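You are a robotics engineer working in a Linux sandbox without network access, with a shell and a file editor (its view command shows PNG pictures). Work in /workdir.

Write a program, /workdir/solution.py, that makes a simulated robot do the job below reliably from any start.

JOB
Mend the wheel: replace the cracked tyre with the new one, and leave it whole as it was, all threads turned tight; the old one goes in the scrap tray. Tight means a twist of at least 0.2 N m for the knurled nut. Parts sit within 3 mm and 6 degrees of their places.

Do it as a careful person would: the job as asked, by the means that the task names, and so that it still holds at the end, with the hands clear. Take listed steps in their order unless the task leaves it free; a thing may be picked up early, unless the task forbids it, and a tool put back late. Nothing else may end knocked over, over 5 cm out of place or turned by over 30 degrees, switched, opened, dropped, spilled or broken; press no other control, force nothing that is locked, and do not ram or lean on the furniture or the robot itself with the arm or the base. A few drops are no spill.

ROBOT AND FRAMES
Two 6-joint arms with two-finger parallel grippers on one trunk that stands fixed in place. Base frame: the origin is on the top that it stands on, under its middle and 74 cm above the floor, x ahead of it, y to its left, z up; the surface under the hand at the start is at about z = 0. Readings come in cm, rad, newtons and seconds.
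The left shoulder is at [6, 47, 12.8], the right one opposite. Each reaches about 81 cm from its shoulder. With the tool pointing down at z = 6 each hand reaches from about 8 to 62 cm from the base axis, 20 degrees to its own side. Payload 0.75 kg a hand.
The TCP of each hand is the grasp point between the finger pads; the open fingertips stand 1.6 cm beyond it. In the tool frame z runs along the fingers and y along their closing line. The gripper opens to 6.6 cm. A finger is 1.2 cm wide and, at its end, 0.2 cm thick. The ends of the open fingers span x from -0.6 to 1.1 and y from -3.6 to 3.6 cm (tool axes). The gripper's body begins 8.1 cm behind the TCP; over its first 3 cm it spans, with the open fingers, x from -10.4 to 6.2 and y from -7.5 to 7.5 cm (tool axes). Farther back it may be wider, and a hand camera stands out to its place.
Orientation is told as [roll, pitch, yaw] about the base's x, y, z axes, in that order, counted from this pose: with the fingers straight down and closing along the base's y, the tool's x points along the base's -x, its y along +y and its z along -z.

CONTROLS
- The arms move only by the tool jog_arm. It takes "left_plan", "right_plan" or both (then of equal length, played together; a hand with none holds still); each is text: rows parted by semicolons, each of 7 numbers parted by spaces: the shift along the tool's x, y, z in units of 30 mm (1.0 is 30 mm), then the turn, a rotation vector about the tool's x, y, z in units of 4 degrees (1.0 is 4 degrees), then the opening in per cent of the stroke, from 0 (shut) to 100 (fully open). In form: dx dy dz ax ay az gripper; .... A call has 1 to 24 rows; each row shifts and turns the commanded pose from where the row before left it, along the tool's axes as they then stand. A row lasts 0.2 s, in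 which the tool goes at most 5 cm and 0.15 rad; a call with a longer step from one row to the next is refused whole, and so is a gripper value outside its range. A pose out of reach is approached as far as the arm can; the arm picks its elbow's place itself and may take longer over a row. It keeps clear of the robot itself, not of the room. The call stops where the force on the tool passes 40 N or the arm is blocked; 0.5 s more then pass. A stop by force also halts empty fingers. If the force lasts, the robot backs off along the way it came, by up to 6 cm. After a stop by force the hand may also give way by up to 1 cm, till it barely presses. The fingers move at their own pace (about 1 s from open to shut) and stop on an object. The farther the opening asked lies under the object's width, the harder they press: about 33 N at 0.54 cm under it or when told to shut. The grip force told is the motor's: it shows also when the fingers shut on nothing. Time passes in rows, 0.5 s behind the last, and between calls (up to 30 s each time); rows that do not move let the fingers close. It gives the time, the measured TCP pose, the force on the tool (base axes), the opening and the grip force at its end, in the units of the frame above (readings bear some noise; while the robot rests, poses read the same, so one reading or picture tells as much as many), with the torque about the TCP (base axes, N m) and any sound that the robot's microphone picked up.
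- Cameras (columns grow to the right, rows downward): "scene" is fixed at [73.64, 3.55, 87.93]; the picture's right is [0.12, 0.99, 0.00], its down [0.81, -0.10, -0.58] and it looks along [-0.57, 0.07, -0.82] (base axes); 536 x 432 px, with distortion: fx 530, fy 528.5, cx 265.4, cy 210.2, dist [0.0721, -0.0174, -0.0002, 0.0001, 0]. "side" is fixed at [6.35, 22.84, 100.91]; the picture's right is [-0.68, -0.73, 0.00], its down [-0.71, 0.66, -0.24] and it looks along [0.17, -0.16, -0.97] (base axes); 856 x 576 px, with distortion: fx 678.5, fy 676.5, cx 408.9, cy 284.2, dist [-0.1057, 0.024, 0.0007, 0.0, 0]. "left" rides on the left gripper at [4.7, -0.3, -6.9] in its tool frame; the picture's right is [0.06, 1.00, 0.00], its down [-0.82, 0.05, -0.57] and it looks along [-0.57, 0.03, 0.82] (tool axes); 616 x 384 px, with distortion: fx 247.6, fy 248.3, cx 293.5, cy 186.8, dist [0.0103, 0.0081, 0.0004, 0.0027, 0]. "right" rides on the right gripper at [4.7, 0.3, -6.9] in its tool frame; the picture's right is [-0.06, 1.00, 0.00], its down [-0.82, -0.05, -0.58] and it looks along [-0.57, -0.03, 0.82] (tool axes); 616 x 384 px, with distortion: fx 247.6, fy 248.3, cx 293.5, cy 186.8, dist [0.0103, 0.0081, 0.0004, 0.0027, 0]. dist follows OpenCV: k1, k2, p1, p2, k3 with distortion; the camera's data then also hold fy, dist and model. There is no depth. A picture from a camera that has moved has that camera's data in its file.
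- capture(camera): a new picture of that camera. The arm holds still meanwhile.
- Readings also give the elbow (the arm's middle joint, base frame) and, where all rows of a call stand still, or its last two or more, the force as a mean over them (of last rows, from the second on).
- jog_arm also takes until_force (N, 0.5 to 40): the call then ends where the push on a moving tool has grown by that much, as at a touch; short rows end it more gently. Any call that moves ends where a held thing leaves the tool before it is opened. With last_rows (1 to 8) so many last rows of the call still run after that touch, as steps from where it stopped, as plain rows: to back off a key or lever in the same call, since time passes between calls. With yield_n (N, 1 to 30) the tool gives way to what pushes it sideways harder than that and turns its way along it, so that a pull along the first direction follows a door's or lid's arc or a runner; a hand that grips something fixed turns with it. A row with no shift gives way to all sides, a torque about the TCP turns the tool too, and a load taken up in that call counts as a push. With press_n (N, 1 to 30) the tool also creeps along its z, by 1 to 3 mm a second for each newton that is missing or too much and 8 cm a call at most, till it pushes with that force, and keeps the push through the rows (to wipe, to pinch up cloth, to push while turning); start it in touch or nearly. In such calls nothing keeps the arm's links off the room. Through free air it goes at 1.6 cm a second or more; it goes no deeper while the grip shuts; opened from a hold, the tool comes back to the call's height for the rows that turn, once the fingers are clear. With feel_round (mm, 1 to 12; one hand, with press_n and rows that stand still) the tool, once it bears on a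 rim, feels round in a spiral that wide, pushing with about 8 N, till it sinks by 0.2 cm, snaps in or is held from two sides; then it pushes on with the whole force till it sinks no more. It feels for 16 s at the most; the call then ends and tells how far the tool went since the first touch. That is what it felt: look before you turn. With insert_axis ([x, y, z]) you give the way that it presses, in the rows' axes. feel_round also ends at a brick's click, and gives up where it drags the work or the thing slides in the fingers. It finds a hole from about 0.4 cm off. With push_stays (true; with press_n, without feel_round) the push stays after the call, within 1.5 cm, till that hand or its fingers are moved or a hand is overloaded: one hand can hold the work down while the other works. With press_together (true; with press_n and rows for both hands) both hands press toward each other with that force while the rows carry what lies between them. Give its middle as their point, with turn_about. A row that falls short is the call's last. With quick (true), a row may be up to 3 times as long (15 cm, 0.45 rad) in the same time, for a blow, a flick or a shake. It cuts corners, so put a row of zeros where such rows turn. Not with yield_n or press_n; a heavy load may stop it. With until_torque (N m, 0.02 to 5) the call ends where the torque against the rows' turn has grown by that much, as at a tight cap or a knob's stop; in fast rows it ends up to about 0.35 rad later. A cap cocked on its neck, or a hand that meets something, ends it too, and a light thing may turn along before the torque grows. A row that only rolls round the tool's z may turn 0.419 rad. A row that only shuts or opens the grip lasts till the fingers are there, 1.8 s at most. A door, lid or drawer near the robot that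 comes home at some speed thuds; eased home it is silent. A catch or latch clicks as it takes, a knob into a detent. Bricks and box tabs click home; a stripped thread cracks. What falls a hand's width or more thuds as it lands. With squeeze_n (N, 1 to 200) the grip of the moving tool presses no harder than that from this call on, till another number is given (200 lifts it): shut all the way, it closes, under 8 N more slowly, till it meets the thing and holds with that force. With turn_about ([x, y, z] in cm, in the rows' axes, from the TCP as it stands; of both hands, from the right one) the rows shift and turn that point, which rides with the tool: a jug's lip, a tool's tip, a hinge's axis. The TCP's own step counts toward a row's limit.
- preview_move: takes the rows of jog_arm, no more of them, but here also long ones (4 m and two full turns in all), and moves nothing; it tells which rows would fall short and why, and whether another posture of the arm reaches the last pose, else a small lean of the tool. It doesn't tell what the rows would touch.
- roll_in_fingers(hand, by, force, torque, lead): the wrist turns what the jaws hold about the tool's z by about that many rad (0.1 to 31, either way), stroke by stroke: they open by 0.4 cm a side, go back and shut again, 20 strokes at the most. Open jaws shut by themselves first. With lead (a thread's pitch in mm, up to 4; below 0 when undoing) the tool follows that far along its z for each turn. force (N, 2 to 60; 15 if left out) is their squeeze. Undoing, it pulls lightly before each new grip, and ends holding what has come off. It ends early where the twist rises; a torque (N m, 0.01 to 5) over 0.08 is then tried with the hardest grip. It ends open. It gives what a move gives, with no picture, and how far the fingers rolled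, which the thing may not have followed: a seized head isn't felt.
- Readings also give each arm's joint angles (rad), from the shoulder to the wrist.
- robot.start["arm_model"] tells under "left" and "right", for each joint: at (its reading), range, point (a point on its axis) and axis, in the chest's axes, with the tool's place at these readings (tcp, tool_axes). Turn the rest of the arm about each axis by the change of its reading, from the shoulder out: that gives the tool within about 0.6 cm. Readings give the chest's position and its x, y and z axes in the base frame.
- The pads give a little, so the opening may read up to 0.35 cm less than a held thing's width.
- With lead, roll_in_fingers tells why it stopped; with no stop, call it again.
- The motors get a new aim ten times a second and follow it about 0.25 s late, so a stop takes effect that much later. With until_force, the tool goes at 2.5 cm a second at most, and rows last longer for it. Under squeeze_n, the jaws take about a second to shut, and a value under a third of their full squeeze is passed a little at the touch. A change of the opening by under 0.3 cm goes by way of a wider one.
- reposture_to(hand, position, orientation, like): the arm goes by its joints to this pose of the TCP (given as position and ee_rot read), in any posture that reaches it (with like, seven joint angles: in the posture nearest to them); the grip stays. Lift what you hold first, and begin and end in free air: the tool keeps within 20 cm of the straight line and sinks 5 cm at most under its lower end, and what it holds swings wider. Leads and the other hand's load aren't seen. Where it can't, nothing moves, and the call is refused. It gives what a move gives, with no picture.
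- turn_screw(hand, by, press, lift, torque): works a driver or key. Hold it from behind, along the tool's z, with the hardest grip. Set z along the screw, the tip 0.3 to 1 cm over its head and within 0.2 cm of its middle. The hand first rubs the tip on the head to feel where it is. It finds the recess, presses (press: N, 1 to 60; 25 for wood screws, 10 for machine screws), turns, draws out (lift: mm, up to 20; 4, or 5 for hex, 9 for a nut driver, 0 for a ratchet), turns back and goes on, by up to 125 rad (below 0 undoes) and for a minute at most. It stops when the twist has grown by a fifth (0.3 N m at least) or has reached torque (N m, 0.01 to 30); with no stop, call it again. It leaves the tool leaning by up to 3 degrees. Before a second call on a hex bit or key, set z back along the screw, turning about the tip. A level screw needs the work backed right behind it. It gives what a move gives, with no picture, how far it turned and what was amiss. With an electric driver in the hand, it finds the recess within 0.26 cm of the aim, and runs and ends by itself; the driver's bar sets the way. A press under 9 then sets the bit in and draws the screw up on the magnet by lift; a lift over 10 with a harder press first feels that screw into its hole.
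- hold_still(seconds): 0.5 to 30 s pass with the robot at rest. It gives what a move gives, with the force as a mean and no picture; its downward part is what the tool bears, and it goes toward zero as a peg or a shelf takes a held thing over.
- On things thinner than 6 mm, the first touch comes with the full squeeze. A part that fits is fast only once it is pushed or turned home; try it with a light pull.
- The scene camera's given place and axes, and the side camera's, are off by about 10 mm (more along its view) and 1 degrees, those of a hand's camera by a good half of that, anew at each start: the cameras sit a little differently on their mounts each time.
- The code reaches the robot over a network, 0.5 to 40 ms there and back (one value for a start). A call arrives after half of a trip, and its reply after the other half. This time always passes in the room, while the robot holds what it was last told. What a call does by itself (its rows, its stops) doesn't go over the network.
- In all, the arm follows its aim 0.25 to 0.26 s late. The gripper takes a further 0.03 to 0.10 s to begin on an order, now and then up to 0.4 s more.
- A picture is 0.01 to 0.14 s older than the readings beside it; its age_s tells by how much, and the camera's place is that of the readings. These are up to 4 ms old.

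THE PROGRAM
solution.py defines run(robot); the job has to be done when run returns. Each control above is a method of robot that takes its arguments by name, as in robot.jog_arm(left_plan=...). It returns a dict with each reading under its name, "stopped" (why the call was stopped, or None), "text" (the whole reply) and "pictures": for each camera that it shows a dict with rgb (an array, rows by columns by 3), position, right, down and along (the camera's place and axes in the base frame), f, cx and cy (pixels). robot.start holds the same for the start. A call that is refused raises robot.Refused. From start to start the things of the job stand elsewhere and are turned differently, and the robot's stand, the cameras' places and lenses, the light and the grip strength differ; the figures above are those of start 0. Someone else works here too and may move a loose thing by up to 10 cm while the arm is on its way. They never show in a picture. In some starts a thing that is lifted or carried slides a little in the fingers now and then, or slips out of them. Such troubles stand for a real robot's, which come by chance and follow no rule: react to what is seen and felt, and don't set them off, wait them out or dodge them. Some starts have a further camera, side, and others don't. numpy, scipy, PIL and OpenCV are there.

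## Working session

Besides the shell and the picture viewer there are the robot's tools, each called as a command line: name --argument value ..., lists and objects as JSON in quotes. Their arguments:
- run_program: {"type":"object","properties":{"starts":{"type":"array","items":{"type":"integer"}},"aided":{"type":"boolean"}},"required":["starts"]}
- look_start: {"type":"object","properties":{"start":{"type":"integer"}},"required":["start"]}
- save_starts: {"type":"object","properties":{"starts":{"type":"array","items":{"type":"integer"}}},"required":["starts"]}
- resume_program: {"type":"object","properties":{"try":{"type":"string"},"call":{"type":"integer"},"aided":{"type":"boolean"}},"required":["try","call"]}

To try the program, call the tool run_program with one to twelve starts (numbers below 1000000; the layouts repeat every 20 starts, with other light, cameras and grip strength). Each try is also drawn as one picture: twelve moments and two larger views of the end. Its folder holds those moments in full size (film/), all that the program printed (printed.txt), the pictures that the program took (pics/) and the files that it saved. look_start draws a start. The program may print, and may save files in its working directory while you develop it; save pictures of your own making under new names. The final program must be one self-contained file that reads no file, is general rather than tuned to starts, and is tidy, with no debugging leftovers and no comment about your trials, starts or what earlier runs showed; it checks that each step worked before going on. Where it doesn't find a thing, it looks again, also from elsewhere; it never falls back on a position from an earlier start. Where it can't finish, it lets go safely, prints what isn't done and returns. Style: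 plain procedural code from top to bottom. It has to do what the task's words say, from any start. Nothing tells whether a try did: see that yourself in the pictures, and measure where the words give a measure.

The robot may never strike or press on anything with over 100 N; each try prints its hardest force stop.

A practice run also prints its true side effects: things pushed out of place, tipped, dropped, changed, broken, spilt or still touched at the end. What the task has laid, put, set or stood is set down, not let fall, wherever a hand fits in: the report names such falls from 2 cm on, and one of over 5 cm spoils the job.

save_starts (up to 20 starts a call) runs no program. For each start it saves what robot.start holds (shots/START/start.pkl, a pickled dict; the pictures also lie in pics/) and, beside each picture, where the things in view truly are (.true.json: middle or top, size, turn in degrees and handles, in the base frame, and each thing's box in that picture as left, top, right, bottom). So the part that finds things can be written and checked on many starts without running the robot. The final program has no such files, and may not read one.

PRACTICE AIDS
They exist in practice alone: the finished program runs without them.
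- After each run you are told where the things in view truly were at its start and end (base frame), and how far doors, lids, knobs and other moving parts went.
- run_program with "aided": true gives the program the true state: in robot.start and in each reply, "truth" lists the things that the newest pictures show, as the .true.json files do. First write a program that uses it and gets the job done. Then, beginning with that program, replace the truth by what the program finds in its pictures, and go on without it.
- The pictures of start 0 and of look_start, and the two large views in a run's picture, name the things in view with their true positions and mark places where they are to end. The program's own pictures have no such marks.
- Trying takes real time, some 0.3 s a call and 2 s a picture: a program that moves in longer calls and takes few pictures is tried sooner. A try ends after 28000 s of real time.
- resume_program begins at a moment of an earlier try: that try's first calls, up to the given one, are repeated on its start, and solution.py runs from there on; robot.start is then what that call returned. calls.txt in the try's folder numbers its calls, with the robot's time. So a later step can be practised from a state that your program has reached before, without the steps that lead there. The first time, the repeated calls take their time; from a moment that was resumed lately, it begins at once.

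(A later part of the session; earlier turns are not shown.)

```bash
cd /workdir && cat src/j_look.py src/k_handle.py
```

```text
# ---------------------------------------------------------------- looking with the hands

def sight_wheel(job, arm, first=False):
    """Corrects the arm's model by where the plate and its nuts appear. Gives the picture, or None."""
    pic = picture(job, arm)
    for nut in job.nuts:
        if nut.held is not None:
            body = np.vstack([circle(z * UP, r, 16)[0] for z, r in ((0, COLLAR_RADIUS), (1.6, 1.35), (2.7, 1.35))])
            hide(pic, apply(inv(arm.mount) @ nut.held, body))
    outline = wheel_outline([k for k, nut in enumerate(job.nuts) if nut.fitted])
    if first:
        guesses = [flat(p, bearing(job.wheel[:3, 0]) + angle) @ shift(z=z)
                   for _, p in find_plates(pic, PLATE_SEAT, place_of(job.wheel), 10)[:1]
                   for angle in (0, 0.08, -0.08) for z in (0, 0.7, -0.7)]
        fit = best_fit(pic, outline, guesses or [job.wheel], [1.5, 1.5, 1.5, 0.08, 0.08, 0.08], (12, 8, 5, 3, 2, 2))
    else:
        fit = best_fit(pic, outline, [job.wheel], [0.4, 0.4, 0.4, 0.02, 0.02, 0.02], (10, 6, 3, 2, 2))
    T = job.wheel @ inv(fit.pose) @ true_pose(arm)
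    say('   wheel', fit.hits, '%.2f' % fit.share, dg(difference(T, true_pose(arm))))  #D
    if fit.share < 0.55 or fit.hits < 40:
        return None
    learn(arm, T, [0.05, 0.05, 0.05, 0.003, 0.003, 0.003])
    pic["pose"] = true_pose(arm) @ arm.mount
    return pic


def see_stud(job, nut):
    """Where the stud stands that the held nut is to go on."""
    pic = sight_wheel(job, nut.arm)
    if pic is not None:
        fit = best_fit(pic, stud_outline, [nut.home], [0.2, 0.2, 0.01, 0.001, 0.001, 0.001], (5, 3, 2, 2))
        say('   stud', fit.hits, '%.2f' % fit.share, place_of(fit.pose) - place_of(nut.home))  #D
        if fit.share > 0.6 and fit.hits > 15 and norm(place_of(fit.pose) - place_of(nut.home)) < 0.3:
            return place_of(fit.pose)
    return place_of(nut.home)


def see_near(job, pic, part, guess, loose=0.3):
    """Takes the part's pose from the picture if it stands about at the guess."""
    turning = 0.1 if part.kind is PLATE else 0.001
    fit = best_fit(pic, part.kind.outline, [guess], [loose, loose, 0.3, 0.025, 0.025, turning], (10, 6, 3, 2, 2))
    say('   see', part.name, fit.hits, '%.2f' % fit.share, dg(untwist(fit.pose)))  #D
    if fit.share > 0.55 and fit.hits > 30:
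        part.pose = fit.pose
        return True
    return False


def see_on_table(job, pic, part, within):
    """Looks for the part, standing on the table, within this distance of where it last was."""
    last = place_of(part.pose)
    twins = [place_of(other.pose) for other in job.parts
             if other is not part and other.kind is part.kind and on_table(other)]
    found = part.kind.find(pic, 0, last, within)
    for score, p in sorted(found, key=lambda item: norm(item[1] - last) - 20 * item[0]):
        yaw = bearing(part.pose[:3, 0])
        if part.kind is PLATE:
            yaw += wrapped(stud_bearing(pic, p, PLATE_THICKNESS) - yaw, 2 * np.pi / 3)
        if all(norm(p - twin) > 1.5 for twin in twins) and see_near(job, pic, part, flat(p, yaw)):
            return True
    return False


def see_held(job, part):
    """Measures how the part lies in the fingers. False if it is not there."""
    arm = part.arm
    if abs(arm.gap - part.kind.width) > 0.5:
        say('   gap', arm.gap, true_things(job))  #D
        return False
    pic = picture(job, arm)
    pic["pose"] = arm.mount
    turning = 0.1 if part.kind is PLATE else 0.001
    slides = [shift(z=0.6) @ frame(turn([0, angle, 0])) @ shift(z=z - 0.6)
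              for z in (0, 0.4, 0.8, -0.4) for angle in (0, 0.15, -0.15, 0.35, -0.35)]
    for guesses in ([part.held], [slide @ part.held for slide in slides]):
        fit = best_fit(pic, part.kind.outline, guesses, [0.4, 0.4, 0.4, 0.12, 0.12, turning], (10, 6, 3, 2, 2))
        say('   held', part.name, fit.hits, '%.2f' % fit.share, dg(difference(fit.pose, part.held)), 'tilt %.1f' % np.degrees(tilt_of(fit.pose)))  #D
        if fit.share > 0.6:
            break
    if fit.share > 0.45 and fit.hits > 20:
        part.held = fit.pose
    return True


def see_tray(job, arm):
    pic = picture(job, arm)
    grey = cv2.erode(colours(pic)["grey"].astype("u1"), np.ones((5, 5)))
    pic["hidden"] |= cv2.dilate(grey, np.ones((11, 11)))
    places = [place_of(job.tray)] + [p for _, p in find_trays(pic, place_of(job.tray), 14)[:1]]
    guesses = [flat(p, bearing(job.tray[:3, 0]) + angle) for p in places for angle in (0, 0.3, -0.3)]
    fit = best_fit(pic, tray_outline, guesses, [2, 2, 0.2, 0.01, 0.01, 0.3], (30, 20, 10, 5, 3, 2))
    say('   tray', fit.hits, '%.2f' % fit.share, dg(untwist(fit.pose)), np.sqrt(np.diag(inv(fit.info[:2, :2] + 1e-6 * np.eye(2)))))  #D
    if fit.share < 0.5 or np.linalg.eigvalsh(fit.info[:2, :2])[0] < 100:
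        return False
    job.tray = flat(place_of(fit.pose), bearing(fit.pose[:3, 0]))
    return True


def viewpoints(job, arm, place):
    """Poses of the hand from which its camera looks at a place on the table and all round it."""
    poses = []
    for back in (3, 10):
        for roll in (0, 1.3, -1.3, 2.5, -2.5):
            yaw = outward(arm, place) + roll
            T = hand_pose(place - back * heading(yaw) + 20 * UP, yaw)
            if reach_to_spare(arm, T) > 0 and abs(roll_of(arm, T)) < 2.8 and norm(place_of(T)) > MAST_CLEARANCE \
                    and on_map(job.headroom, T[:3, 3]) > 3:
                poses.append(T)
    return poses


def search(job, part):
    """Finds a part that is not where it was thought to be."""
    say('   SEARCH', part.name, true_things(job))  #D
    arm = part.arm
    arm.opening = 6.6
    for T in viewpoints(job, arm, place_of(part.pose)):
        travel(job, arm, T)
        if see_on_table(job, picture(job, arm), part, 25):
            return
    raise Stuck(f"the {part.name} is nowhere to be seen")


# ---------------------------------------------------------------- taking and setting down

def use(job, arm):
    """Sends the other arm out of the way."""
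    if job.working not in (None, arm):
        rest(job, job.working)
    job.working = arm
    return arm


def close_on(job, part):
    """Shuts the fingers on the part. False, with the fingers open again, if it is not between them."""
    arm = part.arm
    held = inv(true_pose(arm)) @ part.pose
    set_fingers(job, arm, 0, squeeze_n=200)
    part.held = held
    if not see_held(job, part):
        let_go(job, part)
    return part.held is not None


def let_go(job, part, opening=None):
    arm = part.arm
    part.pose, part.held = true_pose(arm) @ part.held, None
    set_fingers(job, arm, opening or part.kind.opening)
    arm.aim = arm.q


def height_of(part):
    return (true_pose(part.arm) @ part.held)[2, 3]


def keep_hold(job, part):
    if not see_held(job, part):
        let_go(job, part)
        raise Dropped


def bear_down(job, part, goal, beyond):
    """Lowers the held part toward `beyond` under the goal. Tells how far over the goal it comes to rest."""
    arm, T = part.arm, shift(z=-beyond) @ goal @ inv(part.held)
    for _ in range(3):
        stopped = move(job, arm, T, 0.25, True, until_force=15)["stopped"]
        over = height_of(part) - goal[2, 3]
        if not stopped:
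            move(job, arm, shift(z=-0.1) @ true_pose(arm), touching=True)
        if not stopped or over < 0.15:
            break
    return over


def slip_on(job, part, goal, clear, beyond):
    """Lowers the held part from the height `clear` into its place; if it lands on an edge, again a little aside."""
    for attempt in range(14):
        aim = shift(*0.06 * np.sqrt(max(attempt - 1, 0)) * heading(2.4 * attempt)) @ goal
        settle(job, part.arm, at_height(aim, clear) @ inv(part.held), 0.06, 4)
        over = bear_down(job, part, aim, beyond)
        say('   OVER %.2f' % over, part.name, attempt)  #D
        if over < 0.33:
            return let_go(job, part)
        keep_hold(job, part)
    raise Stuck(f"the {part.name} does not go on")


def choose_grip(job, part, sides):
    """The yaw, and the side of a tyre, at which the part is best taken from the table."""
    def worth(grip):
        off_hole = abs(wrapped(grip[0] - bearing(part.pose[:3, 0]) - part.grip_yaw)) if part.kind is PLATE else 0
        return ease(job, part.arm, part, grip_pose(part, place_of(part.pose), *grip)) - 2 * off_hole
    yaws = bearing(part.pose[:3, 0]) + part.grip_yaw + np.radians(np.arange(0, 360, 10))
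    grip = max(((yaw, side) for yaw in yaws for side in sides), key=worth)
    say('   grip', np.degrees(wrapped(grip[0])), grip[1], ease(job, part.arm, part, grip_pose(part, place_of(part.pose), *grip)))  #D
    if ease(job, part.arm, part, grip_pose(part, place_of(part.pose), *grip)) < 0:
        raise Stuck(f"there is no room to take the {part.name}")
    return grip


def try_to_take(job, part, sides):
    """One go at taking the part from the table, looking at it again at each stage."""
    arm, planned = part.arm, place_of(part.pose)
    grip = choose_grip(job, part, sides)

    def hand(above):
        return grip_pose(part, part.pose[:3, 3] + above * UP, *grip)

    arm.opening = part.kind.opening
    travel(job, arm, at_height(hand(0), TRAVEL_HEIGHT))
    if not see_on_table(job, picture(job, arm), part, 12):
        return search(job, part)
    if norm(place_of(part.pose) - planned) > 3:
        return False
    move(job, arm, hand(4))
    if not see_on_table(job, picture(job, arm), part, 3):
        return search(job, part)
    settle(job, arm, hand(3.5), 0.3, 3)
    move(job, arm, hand(0), 0.5, until_force=10)
    if not see_near(job, picture(job, arm), part, part.pose):
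        return search(job, part)
    if norm(hand(0)[:3, 3] - true_pose(arm)[:3, 3]) > 0.9:
        return False
    settle(job, arm, hand(0), 0.1, 4)
    return close_on(job, part)


def take_from_table(job, part, sides=(1,)):
    use(job, part.arm)
    for _ in range(6):
        if try_to_take(job, part, sides):
            return
    raise Stuck(f"the {part.name} could not be taken from the table")


def carry(job, part, goal):
    """Brings the held part to this pose."""
    for _ in range(3):
        arrived = travel(job, part.arm, goal @ inv(part.held))
        keep_hold(job, part)
        if arrived:
            return
    raise Stuck(f"something is in the way of the {part.name}")


def bring(job, part, take, put, sides=(1,)):
    """Takes the part and puts it in its place, picking it up again if it slips out on the way."""
    for _ in range(5):
        try:
            take(job, part)
            return put(job, part)
        except Dropped:
            say('   DROPPED', part.name, part.pose[:3, 3], true_things(job))  #D
            checkpoint(job, 'drop%d' % _N[0])  #D
            search(job, part)
            take = lambda job, part: take_from_table(job, part, sides)
    raise Stuck(f"the {part.name} keeps slipping out of the fingers")


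def upright(part, p, yaw):
    """The pose of the held part when it stands at p with the hand turned to this yaw."""
    lean = turn_of(Rotation.align_vectors([UP], [hand_pose(p, yaw)[:3, :3] @ part.held[:3, 2]])[0].as_matrix())
    return frame(turn(lean) @ hand_pose(p, yaw)[:3, :3] @ part.held[:3, :3], p)


def easiest(job, part, p):
    """The pose at p in which the held part is most easily set down."""
    poses = [upright(part, p, yaw) for yaw in np.radians(np.arange(0, 360, 15))]
    return max(poses, key=lambda pose: ease(job, part.arm, part, pose @ inv(part.held)))


def park(job, part):
    """Sets the held part down on its spot on the table."""
    arm = part.arm
    for _ in range(3):
        goal = easiest(job, part, part.spots[-1])
        carry(job, part, shift(z=4) @ goal)
        goal = upright(part, part.spots[-1], yaw_of(true_pose(arm)))
        move(job, arm, shift(z=1) @ goal @ inv(part.held))
        if bear_down(job, part, goal, 0.5) < 0.6:
            let_go(job, part)
            rise(job, arm, 7)
            if not see_on_table(job, picture(job, arm), part, 5):
                search(job, part)
            return
        if not choose_spot(job, part, [arm]):
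            break
    raise Stuck(f"there is no place for the {part.name}")
```

```bash
cd /workdir && cat src/l_steps.py src/dbg.py
```

```text
# ---------------------------------------------------------------- the steps of the job

STROKE = 2.75


def make_part(name, kind, home):
    return SimpleNamespace(name=name, kind=kind, home=home, pose=home, fitted=True, held=None, arm=None,
                           spots=[], grip_yaw=0.0)


def best_find(pics, find):
    """The place, and the picture, of the best thing that find(picture) gives in any of the pictures."""
    found = [(score, p, pic) for pic in pics for score, p in find(pic)[:1]]
    return max(found, key=lambda item: item[0])[1:] if found else (None, None)


def scene_picture(job):
    pic = job.robot.capture(camera="scene")["pictures"]["scene"]
    DEBUG(job, "picture", dict(arm=None, pic=pic))  #D
    return dict(pic, pose=camera_pose(pic))


def get_to_know(job, arm):
    """Measures the camera's place on the hand, then the hand's place by the wheel. Gives the pictures."""
    use(job, arm)
    at_rest, pics = arm.q, []
    for opening in (2.6, 4.5, 6.6):
        set_fingers(job, arm, opening)
        pics.append(picture(job, arm))
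    arm.mount, share = fit_mount(pics, inv(arm.read) @ camera_pose(pics[-1]))
    say('mount', dg(untwist(arm.mount)), share)  #D
    wheel, views = place_of(job.wheel), []
    for back, z, roll in ((7, 18, 0), (4, 16, 0), (7, 19, 0.5), (6, 18, -0.5), (9, 21, 0)):
        yaw = outward(arm, wheel) + roll
        travel(job, arm, hand_pose(wheel - back * heading(yaw) + z * UP, yaw))
        views += filter(None, [sight_wheel(job, arm, first=not views)])
        if len(views) == 2:
            hide_fingers(pics[-1], arm.mount)
            return views + [dict(pics[-1], pose=true_pose(arm, at_rest) @ arm.mount)]
    raise Stuck(f"the {arm.name} hand does not see the wheel")


def survey(job):
    for arm in job.arms.values():
        rest(job, arm)
    first = job.robot.start["pictures"]["scene"]
    pics = [dict(first, pose=camera_pose(first)), scene_picture(job)]
    wheel, pic = best_find(pics, lambda pic: find_plates(pic, PLATE_SEAT, [25, 0], 25))
    if wheel is None:
        raise Stuck("the wheel is not to be seen")
    guess = flat(wheel, stud_bearing(pic, wheel, NUT_SEAT + 2))
    pose = best_fit(pic, wheel_outline([0, 1, 2]), [guess], [0.5, 0.5, 0.01, 0.001, 0.001, 0.1], (4, 3, 2, 2)).pose
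    job.wheel = flat(place_of(pose), bearing(pose[:3, 0]))
    job.nuts = [make_part("nut", NUT, job.wheel @ shift(*stud + NUT_SEAT * UP)) for stud in STUDS]
    job.plate = make_part("plate", PLATE, job.wheel @ shift(z=PLATE_SEAT))
    job.old_tyre = make_part("cracked tyre", OLD_TYRE, job.wheel @ shift(z=TYRE_SEAT))
    job.new_tyre = make_part("new tyre", NEW_TYRE, job.old_tyre.home)
    job.parts = job.nuts + [job.plate, job.old_tyre, job.new_tyre]
    views = [pic for arm in job.arms.values() for pic in get_to_know(job, arm)]
    tyre = best_find(pics, lambda pic: find_new_tyres(pic, 0, wheel, 45))[0]
    tray = best_find(pics, lambda pic: find_trays(pic, wheel, 45))[0]
    if tyre is None or tray is None:
        raise Stuck("the new tyre or the tray is not to be seen")
    job.new_tyre.pose, job.new_tyre.fitted, job.tray = flat(tyre), False, flat(tray, bearing(job.wheel[:3, 0]))
    job.new_tyre.arm, job.old_tyre.arm = (min(job.arms.values(), key=lambda arm: norm(p - foot_of(arm)))
                                          for p in (tyre, tray))
    map_table(job, pics + views)
    for part in [job.plate] + job.nuts:
        if not choose_spot(job, part, job.arms.values()):
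            raise Stuck(f"there is no place for the {part.name}")
        say('spot', part.name, part.arm.name, part.spots)  #D


def over_stud(arm, nut, z):
    """The hand's pose, at the wrist's present roll, that holds the nut with its foot at this height."""
    return grip_pose(nut, place_of(nut.home) + z * UP, yaw_of(true_pose(arm)))


def unscrew(job, nut, turns):
    """Turns the nut anticlockwise, stroke by stroke, and keeps hold of it at the end."""
    arm, left = nut.arm, turns * 2 * np.pi
    for stroke in range(int(turns * 1.5) + 2):
        arm.opening = NUT.opening
        wind(job, arm, -STROKE)
        settle(job, arm, over_stud(arm, nut, nut.pose[2, 3]), 0.15, 5)
        arm.opening = 0
        turned = wind(job, arm, np.clip(left - STROKE, 0, STROKE), squeeze_n=25 if stroke == 0 else 12)
        if abs(arm.gap - NUT.width) > 0.4:
            raise Stuck("a nut is not between the fingers")
        nut.pose = at_height(nut.pose, min(nut.pose[2, 3] + turned / 2 / np.pi * PITCH, THREAD_TOP))
        left -= turned
        if left < 0.2:
            return
    raise Stuck("a nut does not turn")


def take_nut_off(job, nut):
    arm = use(job, nut.arm)
    arm.opening = NUT.opening
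    travel(job, arm, grip_pose(nut, nut.home[:3, 3] + 3 * UP, outward(arm, nut.home[:3, 3])))
    sight_wheel(job, arm)
    nut.fitted = False
    for turns in (6.3, 2, 2, 3):
        unscrew(job, nut, turns)
        if close_on(job, nut):
            move(job, arm, shift(z=1.8) @ true_pose(arm), 0.4, until_force=12)
            if see_held(job, nut) and height_of(nut) > STUD_TOP:
                return
            let_go(job, nut)
            nut.pose = at_height(nut.home, THREAD_TOP)
    raise Stuck("a nut does not come off")


def take_nuts_off(job):
    for nut in sorted(job.nuts, key=lambda nut: nut.arm is job.plate.arm):
        bring(job, nut, take_nut_off, park)
        checkpoint(job, 'off%d' % sum(not n.fitted for n in job.nuts))  #D


def lift_plate_off(job, plate):
    arm = use(job, plate.arm)
    centre, turned = plate.home[:3, 3], bearing(job.wheel[:3, 0])
    plate.grip_yaw = min(np.radians([60, 180, 300]), key=lambda a: abs(wrapped(a + turned - outward(arm, centre))))
    hand = grip_pose(plate, centre, turned + plate.grip_yaw)
    arm.opening = PLATE.opening
    for _ in range(3):
        travel(job, arm, shift(z=3) @ hand)
        sight_wheel(job, arm)
        move(job, arm, hand, 0.5, until_force=10)
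        settle(job, arm, hand, 0.08, 5)
        if close_on(job, plate):
            move(job, arm, shift(z=3) @ true_pose(arm), 0.3, until_force=20)
            if see_held(job, plate) and height_of(plate) > STUD_TOP:
                plate.fitted = False
                return
            bear_down(job, plate, plate.home, 0.3)
            let_go(job, plate)
            plate.pose = plate.home
    raise Stuck("the plate does not come off")


def take_plate_off(job):
    bring(job, job.plate, lift_plate_off, park)


def hub_grips(job, tyre):
    """Yaws and sides, best first, at which the tyre's arm holds it on the hub with a finger between two spokes."""
    def worth(grip):
        T = grip_pose(tyre, tyre.home[:3, 3], *grip)
        mast = norm(apply(T, BODY)[:, :2], axis=1).min() - MAST_RADIUS
        return min(reach_to_spare(tyre.arm, at_height(T, TRAVEL_HEIGHT)), 4) + min(mast, 4) - abs(roll_of(tyre.arm, T))
    gaps = bearing(job.wheel[:3, 0]) + np.radians([60, 180, 300])
    return sorted(((gap - side * np.pi / 2, side) for gap in gaps for side in (1, -1)), key=worth, reverse=True)


def find_tray(job, arm):
    arm.opening = 6.6
    for T in viewpoints(job, arm, place_of(job.tray)):
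        travel(job, arm, T)
        if see_tray(job, arm):
            return
    raise Stuck("the tray is not to be seen")


def draw_off(job, tyre):
    """Lifts the held tyre off the hub, giving way to the side whenever it begins to bind."""
    arm = tyre.arm
    goal, sag = true_pose(arm), 0.15 * heading(outward(arm, tyre.home[:3, 3]))
    sideways = np.cross(UP, place_of(tyre.home) - place_of(goal)) / tyre.kind.grip[1]
    for _ in range(12):
        move(job, arm, shift(*sag) @ at_height(goal, true_pose(arm)[2, 3] + 1.0), 0.3, until_force=15)
        sag = np.zeros(3)
        if abs(twist_felt(job, arm)) > 0.1:
            say('   NOTE binds', twist_felt(job, arm))  #D
            goal = shift(*0.08 * np.sign(twist_felt(job, arm)) * sideways) @ goal
            move(job, arm, at_height(goal, true_pose(arm)[2, 3] - 0.1))
        elif height_of(tyre) > PLATE_SEAT + 0.2:
            break
    keep_hold(job, tyre)
    return height_of(tyre) > PLATE_SEAT - 0.2


def pull_tyre_off(job, tyre):
    arm = tyre.arm
    arm.opening = OLD_TYRE.opening
    for ahead in (0, 0.1, -0.1, 0.2, 0, 0.1):
        hand = grip_pose(tyre, tyre.home[:3, 3], *hub_grips(job, tyre)[0]) @ shift(x=-ahead)
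        travel(job, arm, shift(z=4) @ hand)
        settle(job, arm, shift(z=3.5) @ hand, 0.2, 3)
        move(job, arm, hand, 0.5, until_force=10)
        settle(job, arm, hand, 0.08, 6)
        if close_on(job, tyre):
            if draw_off(job, tyre):
                return
            say('   NOTE jam')  #D
            move(job, arm, hand, 0.3, until_force=15)
            let_go(job, tyre)
            tyre.pose = tyre.home
    raise Stuck("the cracked tyre does not come off")


def scrap_old_tyre(job):
    find_tray(job, use(job, job.old_tyre.arm))
    bring(job, job.old_tyre, pull_tyre_off, put_in_tray, (1, -1))


def put_in_tray(job, tyre):
    arm = tyre.arm
    tyre.fitted = False
    for _ in range(4):
        place = place_of(job.tray)
        carry(job, tyre, shift(z=TRAY_HEIGHT + 1) @ easiest(job, tyre, place + TRAY_FLOOR * UP))
        if see_tray(job, arm) and norm(place_of(job.tray) - place) < 1:
            goal = upright(tyre, place_of(job.tray) + TRAY_FLOOR * UP, yaw_of(true_pose(arm)))
            settle(job, arm, shift(z=TRAY_HEIGHT + 0.5) @ goal @ inv(tyre.held), 0.3, 3)
            if bear_down(job, tyre, goal, 0.6) < 0.8:
                let_go(job, tyre, 3.4)
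                rise(job, arm, TRAVEL_HEIGHT)
                return
    raise Stuck("the cracked tyre does not go into the tray")


def fit_new_tyre(job):
    side = hub_grips(job, job.new_tyre)[0][1]
    bring(job, job.new_tyre, lambda job, tyre: take_from_table(job, tyre, [side]), put_tyre_on, [side])


def put_tyre_on(job, tyre):
    arm, yaw = tyre.arm, hub_grips(job, tyre)[0][0]
    carry(job, tyre, upright(tyre, place_of(job.wheel) + (STUD_TOP + 1) * UP, yaw))
    slip_on(job, tyre, upright(tyre, tyre.home[:3, 3], yaw), PLATE_SEAT + 0.7, 0.6)
    rise(job, arm, 14)
    see_near(job, picture(job, arm), tyre, tyre.home)
    tyre.fitted = True


def fit_plate(job):
    bring(job, job.plate, take_from_table, put_plate_on)


def put_plate_on(job, plate):
    arm = plate.arm
    goal = next(pose for pose in (plate.home @ flat([0, 0, 0], angle) for angle in np.radians([0, 120, 240]))
                if abs(roll_of(arm, pose @ inv(plate.held))) < 2.6)
    carry(job, plate, at_height(goal, STUD_TOP + 1.5))
    checkpoint(job, 'plate_over')  #D
    slip_on(job, plate, goal, STUD_TOP + 0.5, 0.3)
    rise(job, arm, 14)
    see_near(job, picture(job, arm), plate, goal)
    plate.fitted = True


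def twist_felt(job, arm):
    return job.reply[arm.name + "_ft_torque"][2]


def regrip(job, nut, roll):
    arm = nut.arm
    arm.opening = NUT.opening
    wind(job, arm, roll)
    settle(job, arm, over_stud(arm, nut, nut.pose[2, 3]), 0.15, 5)
    arm.opening = 0


def run_down(job, nut):
    """Turns the nut clockwise until it meets the plate. Tells the twist of free running."""
    arm, turns, running = nut.arm, 0, []
    for stroke in range(12):
        regrip(job, nut, STROKE)
        if stroke < 2:
            set_fingers(job, arm, 0, squeeze_n=15)
            move(job, arm, shift(z=-0.25) @ true_pose(arm), touching=True)
        turns -= wind(job, arm, -STROKE, squeeze_n=15 if stroke < 2 else 200, until_torque=0.15) / 2 / np.pi
        nut.pose = at_height(nut.pose, max(THREAD_TOP - turns * PITCH, NUT_SEAT))
        say('   turned %.2f' % turns, [t[1:] for t in true_things(job, 'nut') if t[1][2] > 5])  #D
        if job.reply["stopped"] and turns > 5:
            break
        running.append(twist_felt(job, arm))
    return np.median(running)


def tighten(job, nut, running):
    """Turns the nut on in small steps, to well over the twist asked for. Tells the most that it bore."""
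    arm, felt = nut.arm, []
    regrip(job, nut, 1.5)
    set_fingers(job, arm, 0, squeeze_n=200)
    while len(felt) < 40 and sum(twist > 0.2 for twist in felt) < 12:
        wind(job, arm, wrist_roll(arm) - (0.06 if felt and felt[-1] > 0.1 else 0.1))
        first = twist_felt(job, arm)
        if first - running > 0.25:
            call(job, "hold_still", seconds=0.5)
        felt.append((first + twist_felt(job, arm)) / 2 - running)
        if felt[-1] > 0.38:
            break
    say('   TIGHT', np.array(felt), running, [t[1:] for t in true_things(job, 'nut') if t[1][2] > 5])  #D
    return max(felt)


def screw_nut_on(job, nut):
    arm, yaw = nut.arm, outward(nut.arm, nut.home[:3, 3])
    carry(job, nut, upright(nut, place_of(nut.home) + (STUD_TOP + 3.2) * UP, yaw))
    checkpoint(job, 'nut_over%d' % sum(n.fitted for n in job.nuts))  #D
    slip_on(job, nut, upright(nut, see_stud(job, nut) + THREAD_TOP * UP, yaw), STUD_TOP + 0.5, 0.2)
    nut.pose = at_height(nut.home, THREAD_TOP)
    running = run_down(job, nut)
    for _ in range(3):
        if tighten(job, nut, running) > 0.28:
            break
    set_fingers(job, arm, NUT.opening)
    arm.aim = arm.q
    nut.fitted = True
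    rise(job, arm, 15)
    see_near(job, picture(job, arm), nut, nut.home)


def fit_nuts(job):
    for nut in sorted(job.nuts, key=lambda nut: nut.arm is not job.plate.arm):
        if not nut.fitted:
            bring(job, nut, take_from_table, screw_nut_on)


def finish(job):
    rest(job, job.working)


STEPS = [("find the parts", survey), ("take the nuts off", take_nuts_off), ("take the plate off", take_plate_off),
         ("scrap the cracked tyre", scrap_old_tyre), ("fit the new tyre", fit_new_tyre),
         ("fit the plate", fit_plate), ("fit and tighten the nuts", fit_nuts), ("clear the hands", finish)]


def run(robot):
    arms = None if RESUME else {name: make_arm(robot.start, name) for name in ("left", "right")}
    job = load_state(robot, RESUME[0]) if RESUME else SimpleNamespace(robot=robot, arms=arms, working=None, parts=[])
    for done, (name, step) in enumerate(STEPS):
        if RESUME and done < RESUME[1]: continue  #D
        try:
            say('=====', name)  #D
            step(job)
            checkpoint(job, 'step%d' % (done + 1))  #D
        except (Stuck, robot.Refused) as trouble:
            say('STUCK', trouble, true_things(job))  #D
            print(f"Stopped: {trouble}. Not done: {', '.join(name for name, _ in STEPS[done:])}.")
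            return
        except Exception:  #D
            import traceback; say(traceback.format_exc()); return  #D
    print("The wheel is mended.")


import pickle, os, sys, copy, time
np.set_printoptions(precision=2, suppress=True, linewidth=200)
_F = [None]
PICS = []
def say(*a):
    if _F[0] is None: _F[0] = open('dbg.txt', 'w')
    print(*a, file=_F[0], flush=True)
def dg(v): return np.r_[v[:3], np.degrees(v[3:])]
_N = [0]
KINDS = ('NUT', 'PLATE', 'NEW_TYRE', 'OLD_TYRE')
def DEBUG(job, control, a):
    _N[0] += 1
    if control == 'picture':
        pic = {k: v for k, v in a['pic'].items() if k not in ('layers', 'hidden', 'colours')}
        arm = a['arm']
        rec = dict(n=_N[0], pic=pic, tag=getattr(job, 'tag', ''))
        if arm is not None: rec.update(h=arm.name, q=arm.q, mount=arm.mount, true=true_pose(arm))
        os.makedirs('pk', exist_ok=True); pickle.dump(rec, open('pk/%04d.pkl' % _N[0], 'wb'))
        say('#%d picture' % _N[0], arm.name if arm else '')
        return
    r = job.reply
    h = a.get('hand') or ('left' if 'left_plan' in a else 'right' if 'right_plan' in a else getattr(job, 'lasth', 'left'))
    job.lasth = h
    arm = job.arms[h]; T = true_pose(arm)
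    opts = {k: v for k, v in a.items() if not k.endswith('_plan') and k != 'hand'}
    extra = [l for l in r['text'].split('\n') if not l.startswith(('clock', 'left_', 'right_', 'chest', 'left joints', 'right joints'))]
    say('#%d t=%.1f %s %s' % (_N[0], r['clock'], control[:4], h[0]), T[:3, 3], 'yaw %.1f' % np.degrees(bearing(-T[:3, 0])), 'lean', np.degrees(T[:2, 2]).round(1), 'F', arm.force, 'T', r[h + '_ft_torque'], 'gap', arm.gap, arm.grip_force, opts or '', ' | '.join(l for l in extra if not l.startswith(('stops so far', 'hardest press'))))
def save_state(job, name):
    job.calls = _N[0]
    d = {k: v for k, v in vars(job).items() if k not in ('robot', 'reply')}
    class P(pickle.Pickler):
        def persistent_id(self, o):
            for k in KINDS:
                if o is globals()[k]: return k
    with open(name + '.pkl', 'wb') as f: P(f).dump(d)
    say('STATE', name, 'after call', _N[0])
def load_state(robot, path):
    class U(pickle.Unpickler):
        def persistent_load(self, k): return globals()[k]
    job = SimpleNamespace(**U(open('/workdir/runs/' + path + '.pkl', 'rb')).load()); job.robot = robot
    _N[0] = job.calls
    for a in job.arms.values(): a.lag = getattr(a, 'lag', np.zeros(6))
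    call(job, 'hold_still', seconds=0.5)
    for a in job.arms.values(): a.aim = getattr(a, 'aim', a.q)
    return job
def true_things(job, name=None):
    if not job.robot.start.get('truth'): return ''
    t = job.robot.capture(camera='scene').get('truth') or []; _N[0] += 1
    return [(x['name'][:9], x.get('centre'), x.get('yaw'), x.get('tilt')) for x in t if 'centre' in x and (name is None or name in x['name'])]
RESUME = None
def checkpoint(job, name): save_state(job, name)
```

```bash
cd /workdir && cat ev.sh sh.sh tt.py ov.py mont.py; ls exp runs | head -120; cat exp/dr.py exp/cfg.py
```

```text
#!/bin/bash
# events of a run
for d in runs/$1_*; do echo "== ${d#runs/} $(grep OVER $d/dbg.txt | awk '{printf "%s%s ", substr($3,1,1), $2}')"; grep -E "DROPPED|SEARCH|STUCK|Traceback|Error|thud|a crack|cracks|blocked|passed|NOTE" $d/dbg.txt | sed -E "s/the commanded pose.*//; s/\[\('.*//" | cut -c1-${2:-200}; done
#!/bin/bash
sed -E "s/ t=[0-9.]+ (jog_|hold)//; s/\{'until_force': ([0-9]+)\}/uf\1/; s/stopped in row ([0-9]+) \([a-z]+ hand\): (.{28}).*/STOP\1 \2/; s/ T \[[^]]*, ([-0-9.]+)\]/ Tz \1/; s/  +/ /g; s/\[ /[/g; s/ \]/]/g" | grep -v picture | cut -c1-${1:-150}
import re,sys,glob,ast
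import numpy as np
for d in sorted(glob.glob('runs/%s_*'%sys.argv[1])):
    out=[];first=None;prev=[]
    for l in open(d+'/dbg.txt'):
        if l.startswith('   turned') or l.startswith('   TIGHT'):
            i=l.find('[([')
            if i<0: continue
            L=ast.literal_eval(l[i:])
            if l.startswith('   turned'):
                t=float(l.split()[1])
                if first is None:
                    c=[x for x in L if x[0][2]>11]
                    if c: first=(c[0],t)
                last=t
            elif first:
                c=[x for x in L if x[0][:2]==first[0][0][:2]]
                if c:
                    y0=first[0][1]+first[1]*360
                    out.append('%4.0f (%.2f)'%((y0-c[0][1]+180)%360-180,last))
                first=None
    print(d,out)
"""offline helpers: load the library and recorded pictures, draw overlays"""
import pickle, glob, os
src = ''.join(open(f).read() for f in sorted(glob.glob('/workdir/src/[a-y]_*.py')))
exec(src)
np.set_printoptions(precision=3, suppress=True, linewidth=200)
def DEBUG(*a): pass
def say(*a): print(*a)
def dg(v): return np.r_[v[:3], np.degrees(v[3:])]
def load(run, n):
    r = pickle.load(open('/workdir/runs/%s/pk/%04d.pkl' % (run, n), 'rb'))
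    pic = r['pic']
    if r.get('mount') is not None:
        hide_fingers(pic, r['mount']); pic['mount'] = r['mount']; pic['true'] = r['true']
    return pic
def draw(pic, cam, curves, centre=None, half=60, s=5):
    img = cv2.resize(pic['rgb'][..., ::-1], None, fx=s, fy=s, interpolation=cv2.INTER_CUBIC)
    for pts, col in curves:
        uv = (project(pic, apply(inv(cam), pts)) + .5) * s - .5
        for u, v in uv:
            if abs(u) < 1e4 and abs(v) < 1e4: cv2.circle(img, (int(round(u)), int(round(v))), 1, col, -1)
    if centre is not None:
        u, v = (project(pic, apply(inv(cam), np.array(centre, float)[None]))[0] * s).astype(int)
        P = 2000; img = cv2.copyMakeBorder(img, P, P, P, P, cv2.BORDER_CONSTANT)
        u, v = np.clip(u, -1000, 616 * s + 1000), np.clip(v, -1000, 384 * s + 1000)
        img = img[P + v - half * s:P + v + half * s, P + u - half * s:P + u + half * s]
    return img
def sheet(imgs, cols, name='v/m.png'):
    h = max(i.shape[0] for i in imgs); w = max(i.shape[1] for i in imgs)
    rows = (len(imgs) + cols - 1) // cols
    out = np.zeros((rows * h, cols * w, 3), 'u1')
    for k, i in enumerate(imgs): out[k // cols * h:k // cols * h + i.shape[0], k % cols * w:k % cols * w + i.shape[1]] = i
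    cv2.imwrite('/workdir/' + name, out)
G, Y, C = (0, 255, 0), (0, 255, 255), (255, 255, 0)
def state(path):
    class U(pickle.Unpickler):
        def find_class(self, m, n):
            return super().find_class(m, n)
        def persistent_load(self, k): return globals()[k]
    return SimpleNamespace(**U(open('/workdir/runs/' + path + '.pkl', 'rb')).load())
import sys, glob
from PIL import Image, ImageDraw
def mont(files, out, cols=3, scale=1.0, crop=None):
    ims=[Image.open(f).convert('RGB') for f in files]
    if crop: ims=[i.crop(crop) for i in ims]
    w=int(max(i.width for i in ims)*scale); h=int(max(i.height for i in ims)*scale)
    W=Image.new('RGB',(w*cols,h*((len(ims)+cols-1)//cols)))
    for k,(i,f) in enumerate(zip(ims,files)):
        i=i.resize((int(i.width*scale),int(i.height*scale)),Image.LANCZOS)
        ImageDraw.Draw(i).text((3,3),f.split('/')[-1],fill=(255,255,0))
        W.paste(i,((k%cols)*w,(k//cols)*h))
    W.save(out)
if __name__=='__main__':
    import argparse
    a=argparse.ArgumentParser(); a.add_argument('files',nargs='+'); a.add_argument('-o',default='v/m.png'); a.add_argument('-c',type=int,default=3); a.add_argument('-s',type=float,default=1); a.add_argument('--crop')
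    a=a.parse_args(); mont(a.files,a.o,a.c,a.s,tuple(map(int,a.crop.split(','))) if a.crop else None)
exp:
base.py
cfg.py
common.py
dr.py
e1.py
e10.py
e11.py
e2.py
e3.py
e4.py
e5.py
e6.py
e7.py
e8.py
e9.py
fr.py
s1.py
tq.py
tq2.py

runs:
002_start0
003_start0
004_start0
004_start1
004_start18
004_start4
004_start7
004_start9
005_start7
006_start7
007_start3
007_start7
008_start7
009_start7
010_start7
011_start7
012_start0
012_start1
012_start3
012_start7
013_start0
013_start3
013_start7
013_start9
014_start7
015_start7
016_start7
017_start7
018_start20
018_start21
018_start22
018_start23
018_start24
018_start25
018_start26
018_start27
018_start28
018_start29
019_start30
019_start31
019_start32
019_start33
019_start34
019_start35
019_start36
019_start37
019_start38
019_start39
020_start0
020_start4
020_start9
021_start0
021_start4
022_start0
023_start1
023_start2
023_start3
023_start4
023_start5
023_start6
023_start7
023_start8
024_start6
025_start6
026_start1
027_start1
028_start10
028_start11
028_start12
028_start13
028_start14
028_start15
028_start16
028_start17
028_start18
028_start19
028_start20
028_start9

def run(robot):
    job = load_state(robot, RUN + '/step6')
    for nut, (h, lean) in zip(job.nuts, DROPS):
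        arm = nut.arm
        take_from_table(job, nut)
        p = true_pose(arm)
        move(job, arm, hand_pose(p[:3, 3] + h * UP, yaw_of(p), lean))
        let_go(job, nut)
        r = call(job, 'hold_still', seconds=3)
        travel(job, arm, viewpoints(job, arm, place_of(p))[0])
        picture(job, arm)
        t = robot.capture(camera=arm.name)['truth']; _N[0] += 1
        say('RES', h, lean, p[:3, 3], [x for x in t if 'nut' in x['name']])
    save_state(job, 'dropped')
RUN='023_start1'; DROPS=[(3,0),(7,0),(5,0.4)]
```

View /workdir/start0/pics/000_scene.png

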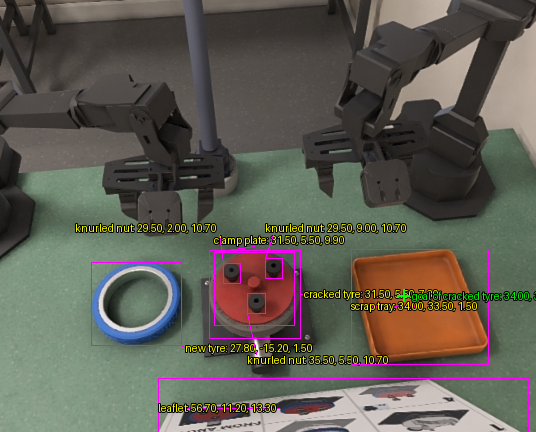

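```bash
cd /workdir && for d in runs/028_*; do echo $d; grep TIGHT $d/dbg.txt | sed -E 's/\[\(.*//' | cut -c1-220; done; python3 tt.py 028; ./ev.sh 028 120
```

```text
runs/028_start10
   TIGHT [0.21 0.25 0.28 0.32 0.4 ] 0.025 
   TIGHT [0.12 0.13 0.2  0.24 0.25 0.24 0.08 0.28 0.36 0.39] 0.04 
   TIGHT [0.14 0.2  0.23 0.28 0.38 0.31 0.29 0.25 0.21 0.21 0.32 0.46] 0.035 
runs/028_start11
   TIGHT [0.23 0.23 0.32 0.35 0.39] 0.03 
   TIGHT [0.32 0.35 0.41] 0.005 
   TIGHT [0.42] 0.025 
runs/028_start12
   TIGHT [0.25 0.3  0.35 0.39] 0.02 
   TIGHT [0.48] 0.02 
   TIGHT [0.29 0.38 0.42] 0.025 
runs/028_start13
   TIGHT [0.2  0.24 0.31 0.36 0.29 0.28 0.27 0.18 0.25 0.34 0.43] 0.035 
   TIGHT [0.32 0.4 ] 0.03 
   TIGHT [0.27 0.32 0.36 0.39] 0.045 
runs/028_start14
   TIGHT [0.46] 0.03 
   TIGHT [0.24 0.29 0.32 0.39] 0.02 
   TIGHT [0.29 0.35 0.39] 0.02 
runs/028_start15
   TIGHT [0.3  0.34 0.44] 0.025 
   TIGHT [0.15 0.21 0.24 0.32 0.37 0.45] 0.05 
   TIGHT [0.04 0.12 0.19 0.21 0.26 0.25 0.3  0.3  0.37 0.39] 0.05 
runs/028_start16
runs/028_start17
   TIGHT [0.31 0.35 0.41] 0.02 
   TIGHT [0.33 0.35 0.42] 0.035 
   TIGHT [0.3  0.28 0.25 0.22 0.24 0.35 0.43] 0.04 
runs/028_start18
   TIGHT [0.24 0.28 0.29 0.25 0.21 0.24 0.29 0.41] 0.03 
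   TIGHT [0.24 0.29 0.34 0.43] 0.02 
   TIGHT [0.24 0.19 0.21 0.28 0.33 0.4 ] 0.04 
runs/028_start19
   TIGHT [0.42] 0.0 
   TIGHT [0.16 0.21 0.25 0.3  0.38] 0.045 
   TIGHT [0.28 0.25 0.19 0.25 0.32 0.4 ] 0.04 
runs/028_start20
runs/028_start9
runs/028_start10 ['  22 (6.05)', '  46 (6.14)', '  25 (6.05)']
runs/028_start11 ['  24 (6.06)', '  39 (6.10)', '  32 (6.07)']
runs/028_start12 ['  41 (6.09)', '  28 (6.07)', '  26 (6.07)']
runs/028_start13 ['  43 (6.10)', '  36 (6.09)', '  40 (6.10)']
runs/028_start14 ['  27 (6.07)', '  28 (6.05)', '  24 (6.07)']
runs/028_start15 ['  43 (6.10)', '  25 (6.04)', '  44 (6.14)']
runs/028_start16 []
runs/028_start17 ['  50 (6.12)', '  25 (6.08)', '  30 (6.08)']
runs/028_start18 ['  39 (6.10)', '  22 (6.05)', '  27 (6.10)']
runs/028_start19 ['  28 (6.07)', '  21 (6.05)', '  30 (6.09)']
runs/028_start20 []
runs/028_start9 []
== 028_start10 n-0.14 p-0.01 n0.06 n0.72 n0.23 n0.19 
== 028_start11 n-0.25 p0.00 n0.16 n0.10 n0.05 
   DROPPED new tyre [ 12.19 -29.09  13.82] 
   SEARCH new tyre 
   DROPPED new tyre [ 16.59 -29.2   13.72] 
   SEARCH new tyre 
== 028_start12 n-0.08 p0.04 n0.15 n0.26 n0.04 
== 028_start13 n-0.07 p0.25 n0.13 n0.11 n0.07 
== 028_start14 n0.09 p0.09 n0.10 n0.11 n0.11 
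   NOTE binds 0.11
== 028_start15 n0.23 p-0.00 n0.20 n0.23 n0.62 n0.10 
   SEARCH plate 
== 028_start16 
   DROPPED nut [ 34.02 -44.97   4.07] 
   SEARCH nut 
STUCK the nut is nowhere to be seen 
== 028_start17 n-0.19 p0.09 n0.61 n0.69 n0.69 n0.71 n0.15 n0.61 n0.52 n0.61 n0.17 n-0.03 
   SEARCH nut 
== 028_start18 n-0.03 p-0.02 n0.11 n0.48 n0.56 n0.57 n0.01 n0.08 
== 028_start19 n0.07 p0.04 n0.07 n0.16 n0.04 
== 028_start20 
STUCK the cracked tyre does not go into the tray 
== 028_start9 n0.06 p0.12 n0.72 n0.79 n0.66 n0.62 n0.62 n0.58 n0.55 n0.58 n0.63 n0.60 n0.55 n0.59 n0.64 n0.52 
STUCK the nut does not go on 
```

```bash
cd /workdir && sed -n '/STATE nut_over0/,$p' runs/028_start9/dbg.txt | ./sh.sh 170 | head -70; cat runs/028_start9/printed.txt | tail -5; ls runs/028_start9
```

```text
STATE nut_over0 after call 273
 wheel 61 1.00 [0.07 -0.1 -0.01 0.19 -0.13 0.]
 stud 6 0.15 [-0.06 -0.01 0.]
#275 r [23.37 -3.18 14.02] yaw 66.9 lean [0.9 1.] F [0.3 0.7 2.2] Tz 0.0 gap 2.5 33.1 
#276 r [23.28 -3.34 13.31] yaw 67.0 lean [0. 1.1] F [-0.9 1. 0.3] Tz -0.01 gap 2.5 33.4 
#277 r [23.42 -3.39 13.51] yaw 66.7 lean [0.5 1.2] F [0.1 2.7 -2.8] Tz 0.01 gap 2.5 33.1 
#278 r [23.43 -3.34 13.72] yaw 66.7 lean [0.5 1.3] F [-2.6 -4. -2.] Tz 0.02 gap 2.5 33.1 
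#279 r [23.38 -3.39 13.3] yaw 66.8 lean [0.6 1.7] F [1. 0.6 12.8] Tz 0.0 gap 2.5 32.8 uf15 
#280 r [23.39 -3.4 13.33] yaw 67.0 lean [0.6 1.7] F [-0.4 0.6 -2.4] Tz 0.0 gap 2.5 33.1 
 OVER 0.72 nut 0
 held nut 51 0.75 [0.03 -0.01 -0.02 0.24 0.2 -0.] tilt 1.4
#282 r [23.28 -3.31 13.97] yaw 66.9 lean [0.2 1.7] F [-2.8 -4.5 -1.8] Tz 0.0 gap 2.5 32.6 
#283 r [23.35 -3.23 13.82] yaw 67.0 lean [0. 1.4] F [-0.7 -2.7 0.] Tz -0.03 gap 2.5 33.3 
#284 r [23.6 -3.19 13.65] yaw 67.0 lean [0.8 1.6] F [2.9 7.4 1.2] Tz 0.02 gap 2.5 33.8 
#285 r [23.38 -3.34 13.57] yaw 67.0 lean [0.2 1.5] F [2.4 6.5 -1.3] Tz 0.01 gap 2.5 33.0 
#286 r [23.28 -3.46 13.29] yaw 67.1 lean [0.1 1.5] F [-1.2 -3.8 -1.9] Tz -0.02 gap 2.5 32.8 uf15 STOP6 the force on the tool change
#287 r [23.24 -3.77 13.39] yaw 66.7 lean [0. 0.3] F [-1.9 -4.6 -1.9] Tz 0.0 gap 2.5 32.9 uf15 STOP5 the force on the tool change
#288 r [23.34 -3.56 13.35] yaw 66.6 lean [0.1 0.6] F [-1.5 -0.7 0.4] Tz 0.0 gap 2.5 33.1 uf15 STOP6 the force on the tool change
 OVER 0.79 nut 1
 held nut 62 0.87 [0.2 -0.01 -0.02 0.16 6.09 0.03] tilt 7.5
#290 r [23.27 -3.67 13.33] yaw 67.2 lean [2.2 6.1] F [2.1 6. -0.3] Tz -0.03 gap 2.5 32.4 
#291 r [23.3 -3.32 13.63] yaw 66.8 lean [2.4 7.5] F [0.8 1.3 -2.4] Tz 0.01 gap 2.5 32.8 
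#292 r [23.35 -3.36 13.7] yaw 66.5 lean [2.6 7.3] F [0.1 0.5 -2.6] Tz -0.06 gap 2.5 32.7 
#293 r [23.48 -3.43 14.11] yaw 67.1 lean [2.6 7.2] F [-0.7 -1.4 -2.6] Tz 0.0 gap 2.5 33.0 
#294 r [23.6 -3.04 13.21] yaw 66.9 lean [2.9 8.1] F [1.7 1. 14.2] Tz 0.04 gap 2.5 33.3 uf15 
#295 r [23.68 -2.89 13.38] yaw 66.7 lean [3. 8.5] F [0.2 -0.5 -2.4] Tz 0.01 gap 2.5 32.9 
 OVER 0.66 nut 2
 held nut 62 0.79 [0.2 0.03 -0.05 -0.8 6.06 0.16] tilt 13.6
#297 r [23.45 -3.16 13.62] yaw 66.6 lean [5.3 12.4] F [2.4 6. 0.2] Tz 0.0 gap 2.5 33.5 
#298 r [23.47 -3.39 13.67] yaw 67.1 lean [5.8 12.3] F [3.2 4.7 -0.5] Tz -0.03 gap 2.5 33.2 
#299 r [23.24 -3.31 13.69] yaw 67.3 lean [5.4 12.4] F [-2. -4.5 -1.6] Tz 0.0 gap 2.5 32.9 
#300 r [23.43 -3.4 13.68] yaw 67.2 lean [5.4 12.4] F [-1.6 -1.7 -0.4] Tz -0.02 gap 2.5 32.9 
#301 r [23.58 -3.21 13.14] yaw 66.7 lean [6.1 13.1] F [0.1 0.6 13.7] Tz 0.04 gap 2.5 32.9 uf15 
#302 r [23.7 -3.16 13.29] yaw 66.3 lean [6.6 13.2] F [0.3 0.7 -1.5] Tz 0.01 gap 2.5 32.8 
 OVER 0.62 nut 3
 held nut 64 0.81 [0.18 0.01 -0.05 -0.49 5.95 0.08] tilt 19.5
#304 r [23.37 -3.53 13.53] yaw 66.7 lean [8.4 16.9] F [1.9 5.6 -0.6] Tz 0.0 gap 2.5 33.1 
#305 r [23.21 -3.44 13.47] yaw 67.7 lean [8.3 17.6] F [2.8 5.6 0.8] Tz 0.01 gap 2.5 33.0 
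#306 r [23.2 -3.4 13.78] yaw 67.1 lean [8.2 17.5] F [1. -0.4 -1.9] Tz 0.03 gap 2.5 33.0 
#307 r [23.09 -3.63 13.46] yaw 66.9 lean [8.1 17.1] F [3.5 4.9 0.3] Tz 0.03 gap 2.5 32.8 
#308 r [23.22 -3.33 13.12] yaw 67.4 lean [8.5 18.1] F [0.2 0. 12.9] Tz -0.03 gap 2.5 32.5 uf15 
#309 r [23.15 -3.32 13.17] yaw 67.9 lean [8.3 18.] F [1.1 2.6 -2.1] Tz 0.05 gap 2.5 33.2 
 OVER 0.62 nut 4
 held nut 70 0.86 [0.06 -0.03 -0.01 0.65 2.32 -0.26] tilt 21.8
#311 r [23.45 -3.57 13.84] yaw 67.0 lean [8.4 19.4] F [3.1 6.2 -0.1] Tz 0.01 gap 2.5 32.9 
#312 r [23.39 -3.66 13.66] yaw 67.2 lean [8.4 19.7] F [2.5 6.5 0.3] Tz 0.03 gap 2.5 33.1 
#313 r [23.42 -3.62 13.69] yaw 66.6 lean [8.5 19.7] F [-1.9 -3.7 -1.2] Tz 0.04 gap 2.5 33.1 
#314 r [23.45 -3.46 13.08] yaw 66.8 lean [8.7 20.3] F [0.3 -0.7 11.5] Tz 0.01 gap 2.5 32.9 uf15 
#315 r [23.36 -3.37 13.15] yaw 66.7 lean [8.8 20.4] F [0.4 1. -3.5] Tz 0.03 gap 2.5 32.5 
 OVER 0.58 nut 5
 held nut 72 0.87 [0.08 0.01 -0.03 -0.27 2.58 0.1] tilt 24.4
#317 r [23.12 -3.36 13.71] yaw 66.9 lean [9.7 21.4] F [2.5 5.8 0.3] Tz -0.04 gap 2.5 33.5 
#318 r [23.16 -3.45 13.59] yaw 67.5 lean [9.5 21.8] F [2.5 5.3 -0.5] Tz 0.01 gap 2.5 33.1 
#319 r [23.29 -3.39 13.74] yaw 67.1 lean [9.7 21.9] F [-1.9 -4. -1.4] Tz -0.01 gap 2.5 33.4 
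#320 r [23.3 -3.38 13.74] yaw 67.1 lean [9.7 21.9] F [-0.7 -2.3 0.7] Tz 0.02 gap 2.5 33.1 
#321 r [23.47 -3.37 13.04] yaw 66.6 lean [10.5 22.5] F [0. -0.3 12.2] Tz -0.01 gap 2.5 32.7 uf15 
#322 r [23.48 -3.37 13.07] yaw 66.3 lean [10.9 22.3] F [2.8 4.9 0.8] Tz 0.0 gap 2.48 32.5 
 OVER 0.55 nut 6
 held nut 47 0.76 [0.17 -0.02 -0.09 0.61 5.97 -0.32] tilt 30.4
#324 r [23.09 -3.82 13.48] yaw 66.4 lean [11.6 26.3] F [2.5 6. -0.5] Tz 0.03 gap 2.53 32.8 
#325 r [23.15 -3.81 13.48] yaw 66.9 lean [10.9 26.8] F [1.3 3.3 -0.6] Tz 0.03 gap 2.53 32.8 
#326 r [23.26 -3.71 13.59] yaw 66.8 lean [11. 27.1] F [0.6 2.8 -2.7] Tz 0.03 gap 2.53 33.0 
#327 r [23.43 -3.86 13.59] yaw 66.3 lean [11.6 26.7] F [0.1 0.7 -2.7] Tz -0.01 gap 2.48 32.9 
#328 r [23.27 -3.59 13.03] yaw 67.0 lean [11.5 27.4] F [-0.3 -1.5 10.4] Tz 0.01 gap 2.52 32.2 uf15 
#329 r [23.27 -3.56 13.08] yaw 67.4 lean [11.4 27.4] F [-0.2 2.1 -1.4] Tz 0.01 gap 2.51 33.1 
 OVER 0.58 nut 7
 held nut 45 0.74 [0.03 0.01 -0.05 -0.28 0.41 0.17] tilt 30.8
#331 r [23.33 -3.56 13.42] yaw 66.8 lean [11.5 26.9] F [-0.5 0.5 -3.7] Tz -0.03 gap 2.51 32.7 
#332 r [23.34 -3.57 13.56] yaw 67.3 lean [11.4 26.8] F [0.7 0.9 -2.5] Tz 0.0 gap 2.51 33.7 
#333 r [23.39 -3.46 13.64] yaw 67.4 lean [11.5 27.1] F [0.6 1.2 -1.8] Tz -0.01 gap 2.51 33.2 
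Stopped: the nut does not go on. Not done: fit and tighten the nuts, clear the hands.
calls.txt
dbg.txt
film
film.png
nut_over0.pkl
off1.pkl
off2.pkl
off3.pkl
pics
pk
plate_over.pkl
printed.txt
solution.py
step1.pkl
step2.pkl
step3.pkl
step4.pkl
step5.pkl
step6.pkl
```

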